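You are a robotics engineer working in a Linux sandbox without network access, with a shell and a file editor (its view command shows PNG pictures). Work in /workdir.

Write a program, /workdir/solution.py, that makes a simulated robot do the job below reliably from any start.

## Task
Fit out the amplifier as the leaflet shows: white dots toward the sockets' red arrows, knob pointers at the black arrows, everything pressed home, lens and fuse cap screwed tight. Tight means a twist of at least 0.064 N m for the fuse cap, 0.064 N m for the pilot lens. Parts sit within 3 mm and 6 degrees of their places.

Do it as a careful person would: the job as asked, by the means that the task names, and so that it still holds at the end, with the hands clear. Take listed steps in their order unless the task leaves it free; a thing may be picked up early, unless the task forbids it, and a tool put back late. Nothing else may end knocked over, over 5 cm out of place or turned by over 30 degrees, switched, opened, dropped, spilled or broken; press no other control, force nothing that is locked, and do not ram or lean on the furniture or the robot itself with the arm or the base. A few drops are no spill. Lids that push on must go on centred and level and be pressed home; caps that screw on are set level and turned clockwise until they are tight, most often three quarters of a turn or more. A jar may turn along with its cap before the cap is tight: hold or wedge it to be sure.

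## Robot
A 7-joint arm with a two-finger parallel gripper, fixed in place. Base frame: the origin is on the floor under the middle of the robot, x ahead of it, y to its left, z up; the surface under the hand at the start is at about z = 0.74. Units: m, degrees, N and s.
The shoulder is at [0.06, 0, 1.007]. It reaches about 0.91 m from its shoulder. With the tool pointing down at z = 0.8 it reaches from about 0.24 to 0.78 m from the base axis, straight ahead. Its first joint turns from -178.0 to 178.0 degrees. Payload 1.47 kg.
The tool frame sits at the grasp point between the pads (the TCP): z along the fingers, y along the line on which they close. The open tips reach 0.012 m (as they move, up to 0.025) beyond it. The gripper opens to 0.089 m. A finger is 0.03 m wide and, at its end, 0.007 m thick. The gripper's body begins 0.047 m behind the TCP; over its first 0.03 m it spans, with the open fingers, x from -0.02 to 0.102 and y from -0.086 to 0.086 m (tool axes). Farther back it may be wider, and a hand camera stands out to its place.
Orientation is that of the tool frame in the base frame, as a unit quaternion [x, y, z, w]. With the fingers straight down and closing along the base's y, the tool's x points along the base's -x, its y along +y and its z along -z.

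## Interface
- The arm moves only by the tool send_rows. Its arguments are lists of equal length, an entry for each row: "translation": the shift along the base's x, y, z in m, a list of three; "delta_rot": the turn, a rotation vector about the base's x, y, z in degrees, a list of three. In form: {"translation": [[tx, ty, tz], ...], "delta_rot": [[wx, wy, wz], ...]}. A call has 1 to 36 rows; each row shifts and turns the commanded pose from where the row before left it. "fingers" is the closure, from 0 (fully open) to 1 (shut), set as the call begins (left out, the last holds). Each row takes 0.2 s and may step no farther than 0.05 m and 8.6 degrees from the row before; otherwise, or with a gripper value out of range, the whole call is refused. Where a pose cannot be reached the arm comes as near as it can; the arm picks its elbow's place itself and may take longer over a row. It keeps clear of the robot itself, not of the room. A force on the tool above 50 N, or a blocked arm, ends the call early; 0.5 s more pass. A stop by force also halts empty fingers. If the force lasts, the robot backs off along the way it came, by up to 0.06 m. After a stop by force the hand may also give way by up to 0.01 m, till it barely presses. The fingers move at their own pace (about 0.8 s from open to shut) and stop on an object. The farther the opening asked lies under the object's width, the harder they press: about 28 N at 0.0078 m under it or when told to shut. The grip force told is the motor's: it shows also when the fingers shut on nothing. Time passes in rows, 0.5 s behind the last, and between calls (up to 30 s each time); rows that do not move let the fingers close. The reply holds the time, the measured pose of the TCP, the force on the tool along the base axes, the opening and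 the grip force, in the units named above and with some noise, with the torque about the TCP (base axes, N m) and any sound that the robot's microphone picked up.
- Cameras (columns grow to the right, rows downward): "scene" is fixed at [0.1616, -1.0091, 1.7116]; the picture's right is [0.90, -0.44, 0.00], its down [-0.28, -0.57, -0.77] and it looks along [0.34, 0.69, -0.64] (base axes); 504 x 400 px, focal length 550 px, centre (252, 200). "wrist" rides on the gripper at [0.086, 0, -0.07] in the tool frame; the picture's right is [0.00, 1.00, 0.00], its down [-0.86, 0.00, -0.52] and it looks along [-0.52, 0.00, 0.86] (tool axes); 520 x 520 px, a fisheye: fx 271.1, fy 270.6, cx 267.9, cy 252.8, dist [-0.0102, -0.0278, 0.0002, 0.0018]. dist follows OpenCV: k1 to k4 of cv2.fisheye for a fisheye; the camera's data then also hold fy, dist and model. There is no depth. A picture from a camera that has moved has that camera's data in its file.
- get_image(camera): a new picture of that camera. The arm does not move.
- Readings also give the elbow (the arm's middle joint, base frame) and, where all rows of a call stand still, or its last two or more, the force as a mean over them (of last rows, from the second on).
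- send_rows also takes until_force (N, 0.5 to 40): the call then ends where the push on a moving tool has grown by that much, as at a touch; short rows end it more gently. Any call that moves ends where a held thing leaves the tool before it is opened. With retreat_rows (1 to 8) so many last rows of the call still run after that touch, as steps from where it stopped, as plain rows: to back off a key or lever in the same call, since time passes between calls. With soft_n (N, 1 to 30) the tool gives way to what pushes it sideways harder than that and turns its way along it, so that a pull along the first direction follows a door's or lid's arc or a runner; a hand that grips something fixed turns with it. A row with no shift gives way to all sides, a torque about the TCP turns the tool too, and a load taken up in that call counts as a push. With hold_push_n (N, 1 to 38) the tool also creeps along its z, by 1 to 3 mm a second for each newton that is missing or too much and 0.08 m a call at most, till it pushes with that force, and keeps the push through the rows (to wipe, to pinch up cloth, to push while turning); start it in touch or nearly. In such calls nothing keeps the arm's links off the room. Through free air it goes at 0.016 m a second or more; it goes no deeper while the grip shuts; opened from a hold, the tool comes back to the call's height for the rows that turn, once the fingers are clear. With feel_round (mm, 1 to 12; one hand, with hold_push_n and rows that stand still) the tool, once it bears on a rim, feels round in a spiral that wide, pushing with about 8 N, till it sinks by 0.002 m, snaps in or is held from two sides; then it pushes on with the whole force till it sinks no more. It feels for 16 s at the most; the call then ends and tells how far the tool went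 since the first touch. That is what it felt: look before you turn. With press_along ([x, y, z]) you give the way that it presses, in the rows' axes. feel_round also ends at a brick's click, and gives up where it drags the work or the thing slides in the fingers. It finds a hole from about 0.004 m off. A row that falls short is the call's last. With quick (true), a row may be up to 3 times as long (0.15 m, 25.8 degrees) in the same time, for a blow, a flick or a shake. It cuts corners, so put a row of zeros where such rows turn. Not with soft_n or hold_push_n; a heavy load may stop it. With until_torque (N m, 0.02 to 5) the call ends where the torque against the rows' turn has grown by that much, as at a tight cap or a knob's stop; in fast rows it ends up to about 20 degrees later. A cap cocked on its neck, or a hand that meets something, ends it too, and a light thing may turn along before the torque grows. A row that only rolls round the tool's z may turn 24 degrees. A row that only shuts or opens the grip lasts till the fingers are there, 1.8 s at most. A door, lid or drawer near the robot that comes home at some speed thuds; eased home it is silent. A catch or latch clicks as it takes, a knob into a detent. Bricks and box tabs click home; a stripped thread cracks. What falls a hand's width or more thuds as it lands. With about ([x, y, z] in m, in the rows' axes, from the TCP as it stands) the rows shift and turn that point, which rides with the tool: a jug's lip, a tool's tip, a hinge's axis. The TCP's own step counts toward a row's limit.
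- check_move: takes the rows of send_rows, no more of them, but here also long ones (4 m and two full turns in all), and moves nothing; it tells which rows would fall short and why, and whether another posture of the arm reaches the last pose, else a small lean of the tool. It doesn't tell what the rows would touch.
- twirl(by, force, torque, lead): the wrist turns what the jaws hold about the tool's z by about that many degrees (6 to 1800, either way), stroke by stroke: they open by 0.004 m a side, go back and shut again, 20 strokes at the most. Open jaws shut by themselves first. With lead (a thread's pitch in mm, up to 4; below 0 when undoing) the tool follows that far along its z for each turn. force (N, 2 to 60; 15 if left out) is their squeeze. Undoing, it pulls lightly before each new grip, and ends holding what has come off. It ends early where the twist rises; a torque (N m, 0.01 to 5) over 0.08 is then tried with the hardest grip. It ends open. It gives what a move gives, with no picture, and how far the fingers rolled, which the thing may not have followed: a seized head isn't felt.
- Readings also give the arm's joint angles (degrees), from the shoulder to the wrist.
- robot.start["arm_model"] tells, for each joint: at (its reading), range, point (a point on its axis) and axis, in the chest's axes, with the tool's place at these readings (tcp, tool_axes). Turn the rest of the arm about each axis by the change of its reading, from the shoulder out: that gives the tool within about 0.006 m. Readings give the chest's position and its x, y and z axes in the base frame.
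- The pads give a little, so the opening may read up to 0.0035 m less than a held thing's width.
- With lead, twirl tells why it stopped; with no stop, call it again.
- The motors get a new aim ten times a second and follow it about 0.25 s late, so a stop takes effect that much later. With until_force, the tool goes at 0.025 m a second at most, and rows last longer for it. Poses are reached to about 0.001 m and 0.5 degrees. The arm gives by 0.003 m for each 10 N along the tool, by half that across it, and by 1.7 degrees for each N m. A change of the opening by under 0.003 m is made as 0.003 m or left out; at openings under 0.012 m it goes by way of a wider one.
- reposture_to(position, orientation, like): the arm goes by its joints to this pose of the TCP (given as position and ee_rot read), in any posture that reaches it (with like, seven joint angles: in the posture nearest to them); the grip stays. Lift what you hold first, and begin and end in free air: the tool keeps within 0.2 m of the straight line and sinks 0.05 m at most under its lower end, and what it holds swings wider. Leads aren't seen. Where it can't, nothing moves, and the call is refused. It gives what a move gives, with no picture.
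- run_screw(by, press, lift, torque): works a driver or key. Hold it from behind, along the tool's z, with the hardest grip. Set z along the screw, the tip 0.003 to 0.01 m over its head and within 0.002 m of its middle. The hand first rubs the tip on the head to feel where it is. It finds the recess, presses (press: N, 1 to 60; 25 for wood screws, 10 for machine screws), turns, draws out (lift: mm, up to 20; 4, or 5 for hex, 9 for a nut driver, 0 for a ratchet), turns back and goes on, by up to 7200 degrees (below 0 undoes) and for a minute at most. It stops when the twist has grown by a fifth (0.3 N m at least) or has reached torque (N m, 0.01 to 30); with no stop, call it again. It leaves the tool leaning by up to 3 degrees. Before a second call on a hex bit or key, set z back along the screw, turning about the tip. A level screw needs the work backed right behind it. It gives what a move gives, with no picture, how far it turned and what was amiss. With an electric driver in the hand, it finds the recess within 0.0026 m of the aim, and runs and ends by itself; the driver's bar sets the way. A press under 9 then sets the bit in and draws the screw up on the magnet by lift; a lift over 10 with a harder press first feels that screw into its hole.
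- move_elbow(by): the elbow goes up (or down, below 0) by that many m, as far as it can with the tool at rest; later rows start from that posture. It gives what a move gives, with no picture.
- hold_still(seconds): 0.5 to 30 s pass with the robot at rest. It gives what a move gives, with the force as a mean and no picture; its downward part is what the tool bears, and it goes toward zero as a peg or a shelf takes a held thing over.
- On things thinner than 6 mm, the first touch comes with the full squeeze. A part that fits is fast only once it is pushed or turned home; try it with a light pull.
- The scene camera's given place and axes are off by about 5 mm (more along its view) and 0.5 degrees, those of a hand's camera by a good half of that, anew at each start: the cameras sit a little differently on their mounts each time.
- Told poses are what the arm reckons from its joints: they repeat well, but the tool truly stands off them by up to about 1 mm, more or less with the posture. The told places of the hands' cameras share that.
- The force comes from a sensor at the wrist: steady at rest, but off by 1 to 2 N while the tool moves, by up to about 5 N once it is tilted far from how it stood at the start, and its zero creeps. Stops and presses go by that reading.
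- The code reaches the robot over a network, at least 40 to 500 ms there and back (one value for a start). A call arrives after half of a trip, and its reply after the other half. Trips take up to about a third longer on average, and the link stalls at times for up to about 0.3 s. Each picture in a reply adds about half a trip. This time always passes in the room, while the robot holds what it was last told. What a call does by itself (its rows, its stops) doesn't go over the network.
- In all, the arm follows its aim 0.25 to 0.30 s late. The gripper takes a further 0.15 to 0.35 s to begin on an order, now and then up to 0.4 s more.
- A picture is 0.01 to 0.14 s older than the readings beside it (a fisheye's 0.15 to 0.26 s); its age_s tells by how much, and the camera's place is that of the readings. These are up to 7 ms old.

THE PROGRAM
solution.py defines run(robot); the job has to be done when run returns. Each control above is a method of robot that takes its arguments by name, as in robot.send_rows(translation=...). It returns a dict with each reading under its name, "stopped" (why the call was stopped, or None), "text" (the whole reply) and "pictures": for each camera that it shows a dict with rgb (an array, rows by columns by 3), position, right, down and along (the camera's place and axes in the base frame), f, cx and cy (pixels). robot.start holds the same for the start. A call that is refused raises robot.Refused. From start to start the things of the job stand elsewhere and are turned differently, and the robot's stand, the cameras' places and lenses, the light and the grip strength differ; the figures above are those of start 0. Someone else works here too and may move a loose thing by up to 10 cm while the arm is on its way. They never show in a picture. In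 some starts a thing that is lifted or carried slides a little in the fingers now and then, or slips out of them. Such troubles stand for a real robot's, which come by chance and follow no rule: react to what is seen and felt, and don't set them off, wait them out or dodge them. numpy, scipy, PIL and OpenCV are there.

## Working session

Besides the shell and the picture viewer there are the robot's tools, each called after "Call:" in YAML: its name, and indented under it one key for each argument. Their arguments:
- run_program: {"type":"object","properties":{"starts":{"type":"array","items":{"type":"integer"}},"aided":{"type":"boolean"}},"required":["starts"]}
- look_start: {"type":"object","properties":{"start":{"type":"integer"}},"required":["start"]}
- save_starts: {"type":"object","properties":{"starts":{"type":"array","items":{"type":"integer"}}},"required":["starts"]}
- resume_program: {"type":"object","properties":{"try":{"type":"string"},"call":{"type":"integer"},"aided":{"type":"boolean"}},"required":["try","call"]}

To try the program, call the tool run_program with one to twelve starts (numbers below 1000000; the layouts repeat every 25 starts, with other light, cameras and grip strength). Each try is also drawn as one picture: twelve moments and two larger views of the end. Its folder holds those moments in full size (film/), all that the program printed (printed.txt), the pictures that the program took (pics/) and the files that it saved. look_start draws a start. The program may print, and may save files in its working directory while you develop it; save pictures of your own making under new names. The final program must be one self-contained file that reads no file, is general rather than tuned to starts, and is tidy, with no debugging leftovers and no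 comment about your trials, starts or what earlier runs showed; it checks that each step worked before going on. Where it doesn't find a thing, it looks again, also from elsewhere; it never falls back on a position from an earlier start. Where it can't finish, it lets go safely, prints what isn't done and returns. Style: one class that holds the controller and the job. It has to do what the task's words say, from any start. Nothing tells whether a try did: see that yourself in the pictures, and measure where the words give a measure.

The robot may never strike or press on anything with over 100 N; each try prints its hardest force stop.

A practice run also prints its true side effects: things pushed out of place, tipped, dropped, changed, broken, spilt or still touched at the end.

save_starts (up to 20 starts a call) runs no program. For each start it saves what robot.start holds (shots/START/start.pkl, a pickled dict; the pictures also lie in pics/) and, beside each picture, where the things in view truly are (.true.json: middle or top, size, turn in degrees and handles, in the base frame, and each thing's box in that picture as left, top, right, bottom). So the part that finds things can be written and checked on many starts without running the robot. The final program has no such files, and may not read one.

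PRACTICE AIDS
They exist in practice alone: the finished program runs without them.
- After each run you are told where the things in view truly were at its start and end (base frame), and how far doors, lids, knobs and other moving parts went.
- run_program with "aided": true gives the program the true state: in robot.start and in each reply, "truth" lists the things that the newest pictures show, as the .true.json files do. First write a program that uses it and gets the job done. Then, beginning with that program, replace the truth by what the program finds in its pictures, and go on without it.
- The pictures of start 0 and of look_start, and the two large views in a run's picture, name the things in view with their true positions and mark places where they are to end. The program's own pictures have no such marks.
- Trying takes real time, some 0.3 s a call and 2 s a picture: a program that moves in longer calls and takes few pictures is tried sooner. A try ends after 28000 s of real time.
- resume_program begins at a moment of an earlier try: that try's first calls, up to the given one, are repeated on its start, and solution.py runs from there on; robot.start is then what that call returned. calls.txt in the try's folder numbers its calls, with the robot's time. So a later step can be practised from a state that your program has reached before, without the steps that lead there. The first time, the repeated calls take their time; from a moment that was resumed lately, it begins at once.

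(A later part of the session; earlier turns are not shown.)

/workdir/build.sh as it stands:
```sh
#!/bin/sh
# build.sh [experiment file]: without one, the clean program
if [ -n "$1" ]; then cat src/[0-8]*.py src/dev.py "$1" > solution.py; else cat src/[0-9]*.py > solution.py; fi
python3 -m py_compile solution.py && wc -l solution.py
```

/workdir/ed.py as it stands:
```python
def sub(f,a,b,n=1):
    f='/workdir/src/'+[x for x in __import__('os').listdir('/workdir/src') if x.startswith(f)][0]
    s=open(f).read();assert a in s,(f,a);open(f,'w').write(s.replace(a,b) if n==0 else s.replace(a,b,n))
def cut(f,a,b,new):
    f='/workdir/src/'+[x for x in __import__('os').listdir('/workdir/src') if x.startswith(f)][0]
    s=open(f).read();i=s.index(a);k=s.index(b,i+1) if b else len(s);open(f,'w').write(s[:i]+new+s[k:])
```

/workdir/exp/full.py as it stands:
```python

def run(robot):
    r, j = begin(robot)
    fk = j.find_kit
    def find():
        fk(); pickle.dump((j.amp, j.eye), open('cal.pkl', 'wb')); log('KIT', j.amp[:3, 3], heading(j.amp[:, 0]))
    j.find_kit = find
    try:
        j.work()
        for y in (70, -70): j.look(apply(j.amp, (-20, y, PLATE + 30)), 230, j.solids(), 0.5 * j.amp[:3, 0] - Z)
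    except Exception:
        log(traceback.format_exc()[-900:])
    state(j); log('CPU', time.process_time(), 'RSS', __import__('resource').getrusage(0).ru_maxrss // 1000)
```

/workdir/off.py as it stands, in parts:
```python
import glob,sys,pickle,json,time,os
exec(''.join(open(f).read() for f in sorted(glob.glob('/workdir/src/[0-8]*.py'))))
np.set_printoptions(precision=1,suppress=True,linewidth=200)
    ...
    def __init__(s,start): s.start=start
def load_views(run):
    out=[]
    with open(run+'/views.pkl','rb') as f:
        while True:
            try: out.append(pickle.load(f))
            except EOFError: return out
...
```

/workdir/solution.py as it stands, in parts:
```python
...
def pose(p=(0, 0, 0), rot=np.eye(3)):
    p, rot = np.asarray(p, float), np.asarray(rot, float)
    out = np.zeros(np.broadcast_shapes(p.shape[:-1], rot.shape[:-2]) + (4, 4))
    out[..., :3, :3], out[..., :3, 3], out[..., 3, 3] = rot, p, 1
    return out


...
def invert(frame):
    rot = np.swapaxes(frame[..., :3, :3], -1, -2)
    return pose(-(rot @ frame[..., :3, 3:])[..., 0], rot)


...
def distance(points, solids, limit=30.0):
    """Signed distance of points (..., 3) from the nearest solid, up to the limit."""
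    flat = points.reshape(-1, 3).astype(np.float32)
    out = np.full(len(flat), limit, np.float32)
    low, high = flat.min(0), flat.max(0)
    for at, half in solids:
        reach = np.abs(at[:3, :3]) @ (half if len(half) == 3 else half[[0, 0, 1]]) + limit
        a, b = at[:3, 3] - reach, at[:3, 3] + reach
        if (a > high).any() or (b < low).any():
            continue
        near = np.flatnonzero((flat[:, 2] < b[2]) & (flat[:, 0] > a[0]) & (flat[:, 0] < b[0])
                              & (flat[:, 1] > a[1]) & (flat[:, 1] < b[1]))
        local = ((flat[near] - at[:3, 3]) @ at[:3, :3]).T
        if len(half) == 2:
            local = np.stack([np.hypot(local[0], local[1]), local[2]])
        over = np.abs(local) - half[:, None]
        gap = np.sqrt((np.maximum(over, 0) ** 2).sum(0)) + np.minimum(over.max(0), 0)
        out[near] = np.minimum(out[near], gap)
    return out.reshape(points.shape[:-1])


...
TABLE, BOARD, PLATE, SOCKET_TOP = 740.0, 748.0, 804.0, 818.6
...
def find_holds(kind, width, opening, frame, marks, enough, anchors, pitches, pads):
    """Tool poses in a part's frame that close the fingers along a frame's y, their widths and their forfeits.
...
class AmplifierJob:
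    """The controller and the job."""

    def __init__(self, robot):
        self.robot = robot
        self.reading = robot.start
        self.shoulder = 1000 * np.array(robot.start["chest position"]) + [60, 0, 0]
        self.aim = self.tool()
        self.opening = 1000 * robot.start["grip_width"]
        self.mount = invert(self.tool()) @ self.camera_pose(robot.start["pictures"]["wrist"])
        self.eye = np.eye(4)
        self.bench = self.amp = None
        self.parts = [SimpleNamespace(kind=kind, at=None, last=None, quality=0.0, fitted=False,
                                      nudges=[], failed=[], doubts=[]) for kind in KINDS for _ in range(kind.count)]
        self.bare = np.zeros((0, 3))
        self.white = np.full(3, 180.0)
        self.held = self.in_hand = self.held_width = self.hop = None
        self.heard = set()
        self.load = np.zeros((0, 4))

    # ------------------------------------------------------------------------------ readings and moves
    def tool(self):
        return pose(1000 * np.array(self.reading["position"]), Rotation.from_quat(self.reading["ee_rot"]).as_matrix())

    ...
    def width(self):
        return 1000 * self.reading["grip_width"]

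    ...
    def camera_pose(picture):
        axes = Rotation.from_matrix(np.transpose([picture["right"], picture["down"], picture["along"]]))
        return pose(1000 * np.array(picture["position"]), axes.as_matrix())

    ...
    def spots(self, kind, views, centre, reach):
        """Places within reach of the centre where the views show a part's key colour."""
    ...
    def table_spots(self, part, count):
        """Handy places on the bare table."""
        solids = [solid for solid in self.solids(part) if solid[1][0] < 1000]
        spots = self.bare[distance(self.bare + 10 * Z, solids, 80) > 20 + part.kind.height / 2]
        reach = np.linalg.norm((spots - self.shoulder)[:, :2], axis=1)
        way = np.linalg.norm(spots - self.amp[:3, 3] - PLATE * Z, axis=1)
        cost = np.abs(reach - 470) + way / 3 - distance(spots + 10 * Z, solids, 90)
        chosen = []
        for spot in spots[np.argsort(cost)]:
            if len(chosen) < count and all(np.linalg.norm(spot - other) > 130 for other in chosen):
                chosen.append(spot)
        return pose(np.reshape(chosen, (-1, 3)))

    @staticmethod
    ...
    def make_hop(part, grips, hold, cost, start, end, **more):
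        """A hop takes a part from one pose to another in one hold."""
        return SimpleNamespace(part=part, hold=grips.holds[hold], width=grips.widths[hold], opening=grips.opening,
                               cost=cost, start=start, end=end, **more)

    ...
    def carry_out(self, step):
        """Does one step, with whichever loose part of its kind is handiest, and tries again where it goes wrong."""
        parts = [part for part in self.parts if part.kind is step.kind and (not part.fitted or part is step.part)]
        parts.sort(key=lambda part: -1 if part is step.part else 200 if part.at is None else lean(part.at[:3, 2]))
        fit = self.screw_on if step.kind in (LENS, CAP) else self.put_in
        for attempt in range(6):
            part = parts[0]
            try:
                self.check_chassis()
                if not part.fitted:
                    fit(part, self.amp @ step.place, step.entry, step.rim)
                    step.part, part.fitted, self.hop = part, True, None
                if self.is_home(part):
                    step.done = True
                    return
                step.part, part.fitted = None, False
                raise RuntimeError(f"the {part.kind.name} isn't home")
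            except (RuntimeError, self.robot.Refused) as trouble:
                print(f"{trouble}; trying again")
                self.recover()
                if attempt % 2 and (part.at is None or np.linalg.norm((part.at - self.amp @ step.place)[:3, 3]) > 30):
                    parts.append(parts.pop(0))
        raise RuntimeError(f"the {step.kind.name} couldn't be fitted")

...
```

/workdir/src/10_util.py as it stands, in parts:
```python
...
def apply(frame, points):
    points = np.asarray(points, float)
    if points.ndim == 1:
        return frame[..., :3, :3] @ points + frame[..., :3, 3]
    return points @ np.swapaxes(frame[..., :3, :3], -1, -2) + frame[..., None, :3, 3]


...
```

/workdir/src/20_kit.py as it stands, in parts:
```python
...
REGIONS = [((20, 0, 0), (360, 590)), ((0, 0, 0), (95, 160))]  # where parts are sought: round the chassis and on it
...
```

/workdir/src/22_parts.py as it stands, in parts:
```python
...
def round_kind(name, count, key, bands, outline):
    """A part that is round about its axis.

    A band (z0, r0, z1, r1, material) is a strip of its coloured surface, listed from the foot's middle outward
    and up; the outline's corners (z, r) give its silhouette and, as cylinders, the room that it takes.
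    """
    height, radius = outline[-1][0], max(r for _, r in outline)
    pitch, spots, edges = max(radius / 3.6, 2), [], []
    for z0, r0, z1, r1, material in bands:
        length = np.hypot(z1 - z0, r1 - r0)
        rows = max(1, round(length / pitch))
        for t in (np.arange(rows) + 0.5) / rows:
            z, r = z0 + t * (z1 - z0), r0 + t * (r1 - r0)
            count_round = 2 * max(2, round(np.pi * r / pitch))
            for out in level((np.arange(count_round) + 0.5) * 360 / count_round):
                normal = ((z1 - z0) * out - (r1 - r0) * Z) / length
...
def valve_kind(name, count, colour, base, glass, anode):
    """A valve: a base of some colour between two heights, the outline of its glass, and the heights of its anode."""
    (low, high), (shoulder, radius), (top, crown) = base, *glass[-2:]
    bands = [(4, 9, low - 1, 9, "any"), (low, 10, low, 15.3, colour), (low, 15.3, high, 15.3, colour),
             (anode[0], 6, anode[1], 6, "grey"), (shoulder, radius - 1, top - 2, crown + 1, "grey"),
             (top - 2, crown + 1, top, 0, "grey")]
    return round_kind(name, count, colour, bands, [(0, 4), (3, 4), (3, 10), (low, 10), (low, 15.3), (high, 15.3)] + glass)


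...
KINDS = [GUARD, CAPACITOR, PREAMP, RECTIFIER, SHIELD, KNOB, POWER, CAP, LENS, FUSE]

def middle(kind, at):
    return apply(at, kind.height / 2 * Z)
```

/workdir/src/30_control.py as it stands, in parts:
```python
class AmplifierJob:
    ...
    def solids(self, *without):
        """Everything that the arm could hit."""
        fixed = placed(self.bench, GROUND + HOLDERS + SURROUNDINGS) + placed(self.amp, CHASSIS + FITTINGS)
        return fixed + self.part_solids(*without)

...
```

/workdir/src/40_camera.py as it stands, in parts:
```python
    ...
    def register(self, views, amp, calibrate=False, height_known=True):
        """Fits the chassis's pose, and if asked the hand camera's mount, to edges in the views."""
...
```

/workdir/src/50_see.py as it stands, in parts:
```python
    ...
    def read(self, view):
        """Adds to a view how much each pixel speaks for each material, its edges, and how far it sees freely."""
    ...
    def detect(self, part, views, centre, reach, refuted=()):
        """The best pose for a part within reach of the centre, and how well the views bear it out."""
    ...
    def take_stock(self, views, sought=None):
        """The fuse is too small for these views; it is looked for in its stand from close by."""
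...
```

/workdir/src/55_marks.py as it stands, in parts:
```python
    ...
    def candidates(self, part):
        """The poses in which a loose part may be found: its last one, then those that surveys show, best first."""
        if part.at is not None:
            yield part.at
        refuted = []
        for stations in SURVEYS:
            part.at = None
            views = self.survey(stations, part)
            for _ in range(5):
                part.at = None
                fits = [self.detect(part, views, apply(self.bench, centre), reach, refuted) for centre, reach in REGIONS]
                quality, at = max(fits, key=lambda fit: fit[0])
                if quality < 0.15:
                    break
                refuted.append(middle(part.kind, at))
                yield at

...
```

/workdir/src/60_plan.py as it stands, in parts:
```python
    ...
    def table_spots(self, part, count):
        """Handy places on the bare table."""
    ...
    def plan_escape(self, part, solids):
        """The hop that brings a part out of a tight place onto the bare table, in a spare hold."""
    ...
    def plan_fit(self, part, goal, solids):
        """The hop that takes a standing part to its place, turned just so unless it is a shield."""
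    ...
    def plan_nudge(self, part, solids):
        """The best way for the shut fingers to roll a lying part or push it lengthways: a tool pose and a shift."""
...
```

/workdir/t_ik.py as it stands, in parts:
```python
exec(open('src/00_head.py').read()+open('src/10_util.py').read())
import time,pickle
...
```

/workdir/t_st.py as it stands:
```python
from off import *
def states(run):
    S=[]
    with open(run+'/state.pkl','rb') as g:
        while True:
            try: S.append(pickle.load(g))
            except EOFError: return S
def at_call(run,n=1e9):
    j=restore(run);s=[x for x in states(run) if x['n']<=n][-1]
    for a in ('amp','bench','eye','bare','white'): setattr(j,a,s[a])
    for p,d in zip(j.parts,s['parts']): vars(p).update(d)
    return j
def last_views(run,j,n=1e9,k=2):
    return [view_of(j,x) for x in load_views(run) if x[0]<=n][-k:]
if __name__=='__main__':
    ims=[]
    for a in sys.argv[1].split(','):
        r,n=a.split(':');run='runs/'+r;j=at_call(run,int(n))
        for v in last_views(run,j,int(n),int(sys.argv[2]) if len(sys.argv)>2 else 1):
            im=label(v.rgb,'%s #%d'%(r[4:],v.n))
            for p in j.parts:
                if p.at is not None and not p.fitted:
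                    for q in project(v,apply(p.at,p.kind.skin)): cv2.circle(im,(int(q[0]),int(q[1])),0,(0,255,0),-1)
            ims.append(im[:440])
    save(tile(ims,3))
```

```bash
cd /workdir && cat > tmp/e1.py <<'EOF'
from ed import *
sub('22', "    return round_kind(name, count, colour, bands, [(0, 4), (3, 4), (3, 10), (low, 10), (low, 15.3), (high, 15.3)] + glass)",
 "    outline = [(0, 4), (3, 4), (3, 10), (low, 10), (low, 15.3), (high, 15.3)] + glass\n    return round_kind(name, count, colour, bands, outline)")
sub('55', "fits = [self.detect(part, views, apply(self.bench, centre), reach, refuted) for centre, reach in REGIONS]",
 "fits = [self.detect(part, views, apply(self.bench, centre), reach, refuted)\n                        for centre, reach in REGIONS]")
EOF
PYTHONPATH=. python tmp/e1.py && sh build.sh && sed -n 20,60p off.py && cat > t_eq.py <<'EOF'
# old and new source give the same
import glob,pickle,sys,numpy as np
def load(d):
    ns={};exec(''.join(open(f).read() for f in sorted(glob.glob(d+'/[0-8]*.py'))),ns)
    exec(open('off.py').read().replace("exec(''.join","(''.join"),ns);exec(open('t_st.py').read().replace('from off import *','').replace("__name__=='__main__'",'0'),ns);return ns
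A,B=load(sys.argv[1]),load('src')
for a,b in zip(A['KINDS'],B['KINDS']):
    for f in ('spots','edges','skin','rests'): assert np.allclose(getattr(a,f),getattr(b,f)),(a.name,f)
    for g,h in zip([a.usual]+a.spares,[b.usual]+b.spares): assert np.allclose(g.holds,h.holds) and np.allclose(g.forfeits,h.forfeits)
out=[]
for ns in (A,B):
    run='runs/027_start26';j=ns['at_call'](run,123);V=[ns['view_of'](j,x) for x in ns['load_views'](run)[5:11]];o=[]
    for v in V[:3]: j.read(v);o+=[v.votes,v.slopes,v.bare,v.depth]
    p=j.parts[1];o+=list(j.plan_nudge(p,j.solids(p)));o.append(j.plan_escape(p,j.solids(p)).cost);o.append(j.table_spots(p,3))
    for p in j.parts:
        if p.kind.name in('knob','shield'): o.append(j.plan_fit(p,j.amp@ns['pose']((-64,10,806)),j.solids(p)).start)
    j.take_stock(V);o+=[p.at for p in j.parts if p.at is not None]
    W=[ns['view_of'](j,x) for x in ns['load_views'](run)[1:5]]
    for p in j.parts: p.at=None
    o+=list(j.register(W,j.amp,calibrate=True))
    out.append(o)
print([round(float(np.nanmax(np.abs(np.asarray(a,float)-np.asarray(b,float)))),4) for a,b in zip(*out)])
EOF
python t_eq.py tmp/src_pre
```

```text
2039 solution.py
    im=np.ascontiguousarray(np.clip(im,0,255).astype(np.uint8));cv2.putText(im,str(t),(3,y),0,0.45,(255,255,0),1);return im
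def save(im,name='a'): cv2.imwrite('/workdir/tmp/%s.png'%name,np.clip(im,0,255).astype(np.uint8)[:,:,::-1])
def restore(run):
    j=AmplifierJob(Fake(pickle.load(open(run+'/start.pkl','rb'))))
    if os.path.exists(run+'/cal.pkl'):
        j.amp,j.eye=pickle.load(open(run+'/cal.pkl','rb'));j.bench=j.amp
    return j
def view_of(j,rec):
    j.reading=rec[2];v=j.make_view(list(rec[1]['pictures'].values())[0]);v.truth=rec[1].get('truth');v.n=rec[0];return v
RUNS=sorted(glob.glob('/workdir/runs/012_start*'),key=lambda r:int(r.split('start')[1]))
def close_views(run):
    """[(truth, [views])] of a survey run"""
    j=restore(run);L=load_views(run);todo=pickle.load(open(run+'/todo.pkl','rb'));k=11;out=[]
    for t in todo:
        if 'cartridge' in t['name']: continue
        n=2 if max(t['size'])>0.05 or 'lens' in t['name'] else 1
        out.append((t,[view_of(j,x) for x in L[k:k+n]]));k+=n
    return j,out
def billboard(v,c,size,n=300,up=None,ticks=0):
    d=unit(v.pose[:3,3]-c);f=along(c,d,v.pose[:3,1] if up is None else -np.asarray(up,float))
    P=plan_view(f,size/2,size/2,size/(n-1));px=project(v,P).astype(np.float32)
    im=label(cv2.remap(v.rgb,px[...,0],px[...,1],cv2.INTER_CUBIC),'')
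    if ticks:
        for a in np.arange(-20,21)*ticks:
            for b in np.arange(-20,21)*ticks:
                cv2.circle(im,(int(round((n-1)*(.5+a/size))),int(round((n-1)*(.5+b/size)))),1,(255,0,0) if a==0 or b==0 else (0,255,0),-1)
    return im
[0.0, 0.0, 0.0, 0.0, 0.0, 0.0, 0.0, 0.0, 0.0, 0.0, 0.0, 0.0, 0.0, 0.0, nan, 0.0, 0.0, 0.0, 0.0, 0.0, 0.0, 0.0, 0.0, 0.0, 0.0, 0.0, 0.0, 0.0, 0.0, 0.0, 0.0, 0.0, 0.0, 0.0, 0.0, 0.0, 0.0, 0.0]/workdir/t_eq.py:22: RuntimeWarning: invalid value encountered in subtract
  print([round(float(np.nanmax(np.abs(np.asarray(a,float)-np.asarray(b,float)))),4) for a,b in zip(*out)])
/workdir/t_eq.py:22: RuntimeWarning: All-NaN axis encountered
  print([round(float(np.nanmax(np.abs(np.asarray(a,float)-np.asarray(b,float)))),4) for a,b in zip(*out)])
```

```bash
cd /workdir && cat > tmp/e1.py <<'EOF'
from ed import *
sub('30', '''    """The controller and the job."""

    def __init__(self, robot):
        self.robot = robot
        self.reading = robot.start
''', '''    """The controller and the job.

    A part has a kind and a pose (at; None while it is lost), and remembers the nudges, holds and doubts spent on it.
    A hop takes a part from one pose to another in one hold. A view is a picture with its camera's data.
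    Whatever goes wrong raises a RuntimeError; the step in hand is then tried anew.
    """

    def __init__(self, robot):
        self.robot = robot
        self.troubles = (RuntimeError, ValueError, robot.Refused)
        self.reading = robot.start
''')
cut('30', "        self.aim = self.tool()\n        self.opening", "    # ---", '''        self.aim = self.tool()  # the commanded pose
        self.opening = self.width()
        self.mount = invert(self.tool()) @ self.camera_pose(robot.start["pictures"]["wrist"])
        self.eye = np.eye(4)  # the correction to the hand camera's told pose
        self.white = np.full(3, 180.0)  # the table's colour in this light
        self.bench = self.amp = None  # the kit's frame for the board, and for the chassis, which stands loose on it
        self.bare = np.zeros((0, 3))  # free places on the table
        self.parts = [SimpleNamespace(kind=kind, at=None, last=None, quality=0.0, fitted=False,
                                      nudges=[], failed=[], doubts=[]) for kind in KINDS for _ in range(kind.count)]
        self.hop = self.held = self.in_hand = self.held_width = None
        self.load = np.zeros((0, 4))  # balls in the tool frame that cover the held part
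        self.heard = set()

''')
sub('60', '''        """A hop takes a part from one pose to another in one hold."""
''', '')
sub('60', '''        return pose(np.reshape(chosen, (-1, 3)))
''', '''        if not chosen:
            raise RuntimeError("there is no bare place on the table")
        return pose(chosen)
''')
sub('60', '''        spots = self.bare[distance(self.bare + 10 * Z, solids, 80) > 20 + part.kind.height / 2]
        reach = np.linalg.norm((spots - self.shoulder)[:, :2], axis=1)
        way = np.linalg.norm(spots - self.amp[:3, 3] - PLATE * Z, axis=1)
        cost = np.abs(reach - 470) + way / 3 - distance(spots + 10 * Z, solids, 90)
        chosen = []
        for spot in spots[np.argsort(cost)]:
''', '''        room = distance(self.bare + 10 * Z, solids, 90)
        reach = np.linalg.norm((self.bare - self.shoulder)[:, :2], axis=1)
        way = np.linalg.norm(self.bare - self.amp[:3, 3] - PLATE * Z, axis=1)
        order, chosen = np.argsort(np.abs(reach - 470) + way / 3 - room), []
        for spot in self.bare[order[room[order] > 20 + part.kind.height / 2]]:
''')
sub('10', "    low, high = flat.min(0), flat.max(0)\n", "    low, high = flat.min(0, initial=np.inf), flat.max(0, initial=-np.inf)\n")
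sub('80', "except (RuntimeError, self.robot.Refused) as trouble:", "except self.troubles as trouble:", 0)
sub('22', '''    and up; the outline's corners (z, r) give its silhouette and, as cylinders, the room that it takes.
''', '''    and up; the outline's corners (z, r) give its silhouette and, as cylinders, the room that it takes.
    The key is the colour by which it is sought, at the height "show"; "least" is the quality of a fit that counts.
    Its spots (place, normal, area, material) and edges (place, direction, two normals, length) are laid over views.
''')
sub('24', "\n\n\ndef middle(", "\n\n# ---------------------------------------------------------------------------------- ways to hold the parts\n\ndef middle(") if open('src/24_holds.py').read().startswith("\n\n\ndef middle(") else None
EOF
PYTHONPATH=. python tmp/e1.py && sh build.sh && python lint.py | grep -v "unused local"; awk 'length>120' solution.py; python t_eq.py tmp/src_pre 2>/dev/null; grep -n -B4 -A1 "^# -----\|^    # -----" solution.py | grep -v "^--" | awk -F'[-:]' '{printf "%s%s", (length($0)-length($1)>1?"x":"_"), (NR%6==0?" ":"")}'; echo; head -c 300 src/24_holds.py; tail -c 300 src/22_parts.py
```

```text
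2047 solution.py
unused globals ['run']
unused methods ['__init__', 'work'] attrs []
long lines []
[0.0, 0.0, 0.0, 0.0, 0.0, 0.0, 0.0, 0.0, 0.0, 0.0, 0.0, 0.0, 0.0, 0.0, nan, 0.0, 0.0, 0.0, 0.0, 0.0, 0.0, 0.0, 0.0, 0.0, 0.0, 0.0, 0.0, 0.0, 0.0, 0.0, 0.0, 0.0, 0.0, 0.0, 0.0, 0.0, 0.0, 0.0]
xx__x_ xx__x_ xx__x_ xx__x_ xx__x_ xxx_x_ xxx_x_ xxxxx_ xxx_x_ xxxxx_ xxx_x_ xxx_x_ xxx_x_ xxx_x_ xxx_x_ 


def upturned(kind, at):
    """The pose of a part that lies in the same place with its ends swapped."""
    return at @ pose(kind.height * Z) @ turn(X, 180)


def find_holds(kind, width, opening, frame, marks, enough, anchors, pitches, pads):
    """Tool poses in a part's frame that close the fingR, [(14, 15.3, 24.5, 15.3, "black"), (24.5, 16.4, 50, 16.4, "blue")])
STANDERS = [SHIELD, KNOB, CAP, LENS]  # the parts that stand on their own feet
KINDS = [GUARD, CAPACITOR, PREAMP, RECTIFIER, SHIELD, KNOB, POWER, CAP, LENS, FUSE]



def middle(kind, at):
    return apply(at, kind.height / 2 * Z)
```

```bash
cd /workdir && cat > tmp/e1.py <<'EOF'
from ed import *
sub('22', 'FUSE]\n\n\n\ndef middle(', 'FUSE]\n\n\ndef middle(')
sub('24', "\n\ndef find_holds(", "\n\n# ---------------------------------------------------------------------------------- ways to hold the parts\n\ndef find_holds(")
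s = open('src/40_camera.py').read(); open('src/40_camera.py', 'w').write('\n' + s)
s = open('src/50_see.py').read(); open('src/50_see.py', 'w').write('\n' + s)
s = open('src/10_util.py').read(); open('src/10_util.py', 'w').write(s)
EOF
PYTHONPATH=. python tmp/e1.py && sh build.sh && python - <<'EOF'
L=open('/workdir/solution.py').read().split('\n')
for i,l in enumerate(L):
    if l.lstrip().startswith('# -----') or (l.startswith(('def ','class ')) and not L[i-2].startswith('# ---')):
        n=0
        while L[i-1-n]=='' : n+=1
        if n!=(1 if l.startswith(' ') else 2): print(i+1,n,l[:20],l[-25:])
    if l.startswith('    def ') and not L[i-1].startswith('    @') and L[i-1]!='' and not L[i-1].strip().endswith(('"""',':')): print('def',i+1,l)
    if l!=l.rstrip(): print('ws',i+1)
    if l.startswith('    ') and i>1 and L[i-1]=='' and L[i-2]=='': print('blank2',i+1)
EOF
sed -n 1,30p solution.py
```

```text
2050 solution.py
"""Fits out the valve amplifier kit, step by step as its leaflet shows.

Lengths are in mm and angles in degrees; a pose is a 4 x 4 matrix in the robot's base frame.
The kit's own frame lies under the middle of the chassis, with x to its back and y to its left.
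A part's own frame lies at its foot, with z along its axis.
"""
from types import SimpleNamespace

import cv2
import numpy as np
from scipy.optimize import least_squares
from scipy.spatial.transform import Rotation

X, Y, Z = np.eye(3)
STANDOFF = 50.0  # how far back the hand waits before it closes in on a part
WIDE_AIMS = ((-0.3, 0, 1), (0.1, 0, 1), (-0.25, 0.55, 1), (-0.25, -0.55, 1))
# Where to try for a hole: so far along the pads and across them.
PROBES = [(1.7, 0), (-1.7, 0), (0, 1.4), (0, -1.4), (3.4, 0), (-3.4, 0), (1.7, 1.4), (-1.7, -1.4), (1.7, -1.4),
          (-1.7, 1.4), (5.1, 0), (-5.1, 0), (6.8, 0), (-6.8, 0)]
TIGHT, FIRM = 0.095, 0.125  # twists in N m: the least that counts as tight, and that at which a stroke ends
LEAD = 1.5  # how far they sink in a turn
HOP = 3.0  # the forfeit for laying a part down and taking it anew


# ---------------------------------------------------------------------------------- geometry

def unit(v):
    v = np.asarray(v, float)
    return v / (np.linalg.norm(v, axis=-1, keepdims=True) + 1e-12)
```

```bash
cd /workdir && cat > tmp/e1.py <<'EOF'
from ed import *
sub('00', "WIDE_AIMS = (", "# Where in the hand camera's picture a target may lie, as directions in the tool's axes.\nWIDE_AIMS = (")
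sub('00', "LEAD = 1.5  # how far they sink in a turn", "LEAD = 1.5  # how far the lens and the fuse cap sink in a turn")
EOF
PYTHONPATH=. python tmp/e1.py && sh build.sh && cp solution.py clean_v1.py && rm -rf src_c10 && cp -r src src_c10 && sh build.sh exp/full.py
```

```text
2051 solution.py
2168 solution.py
```

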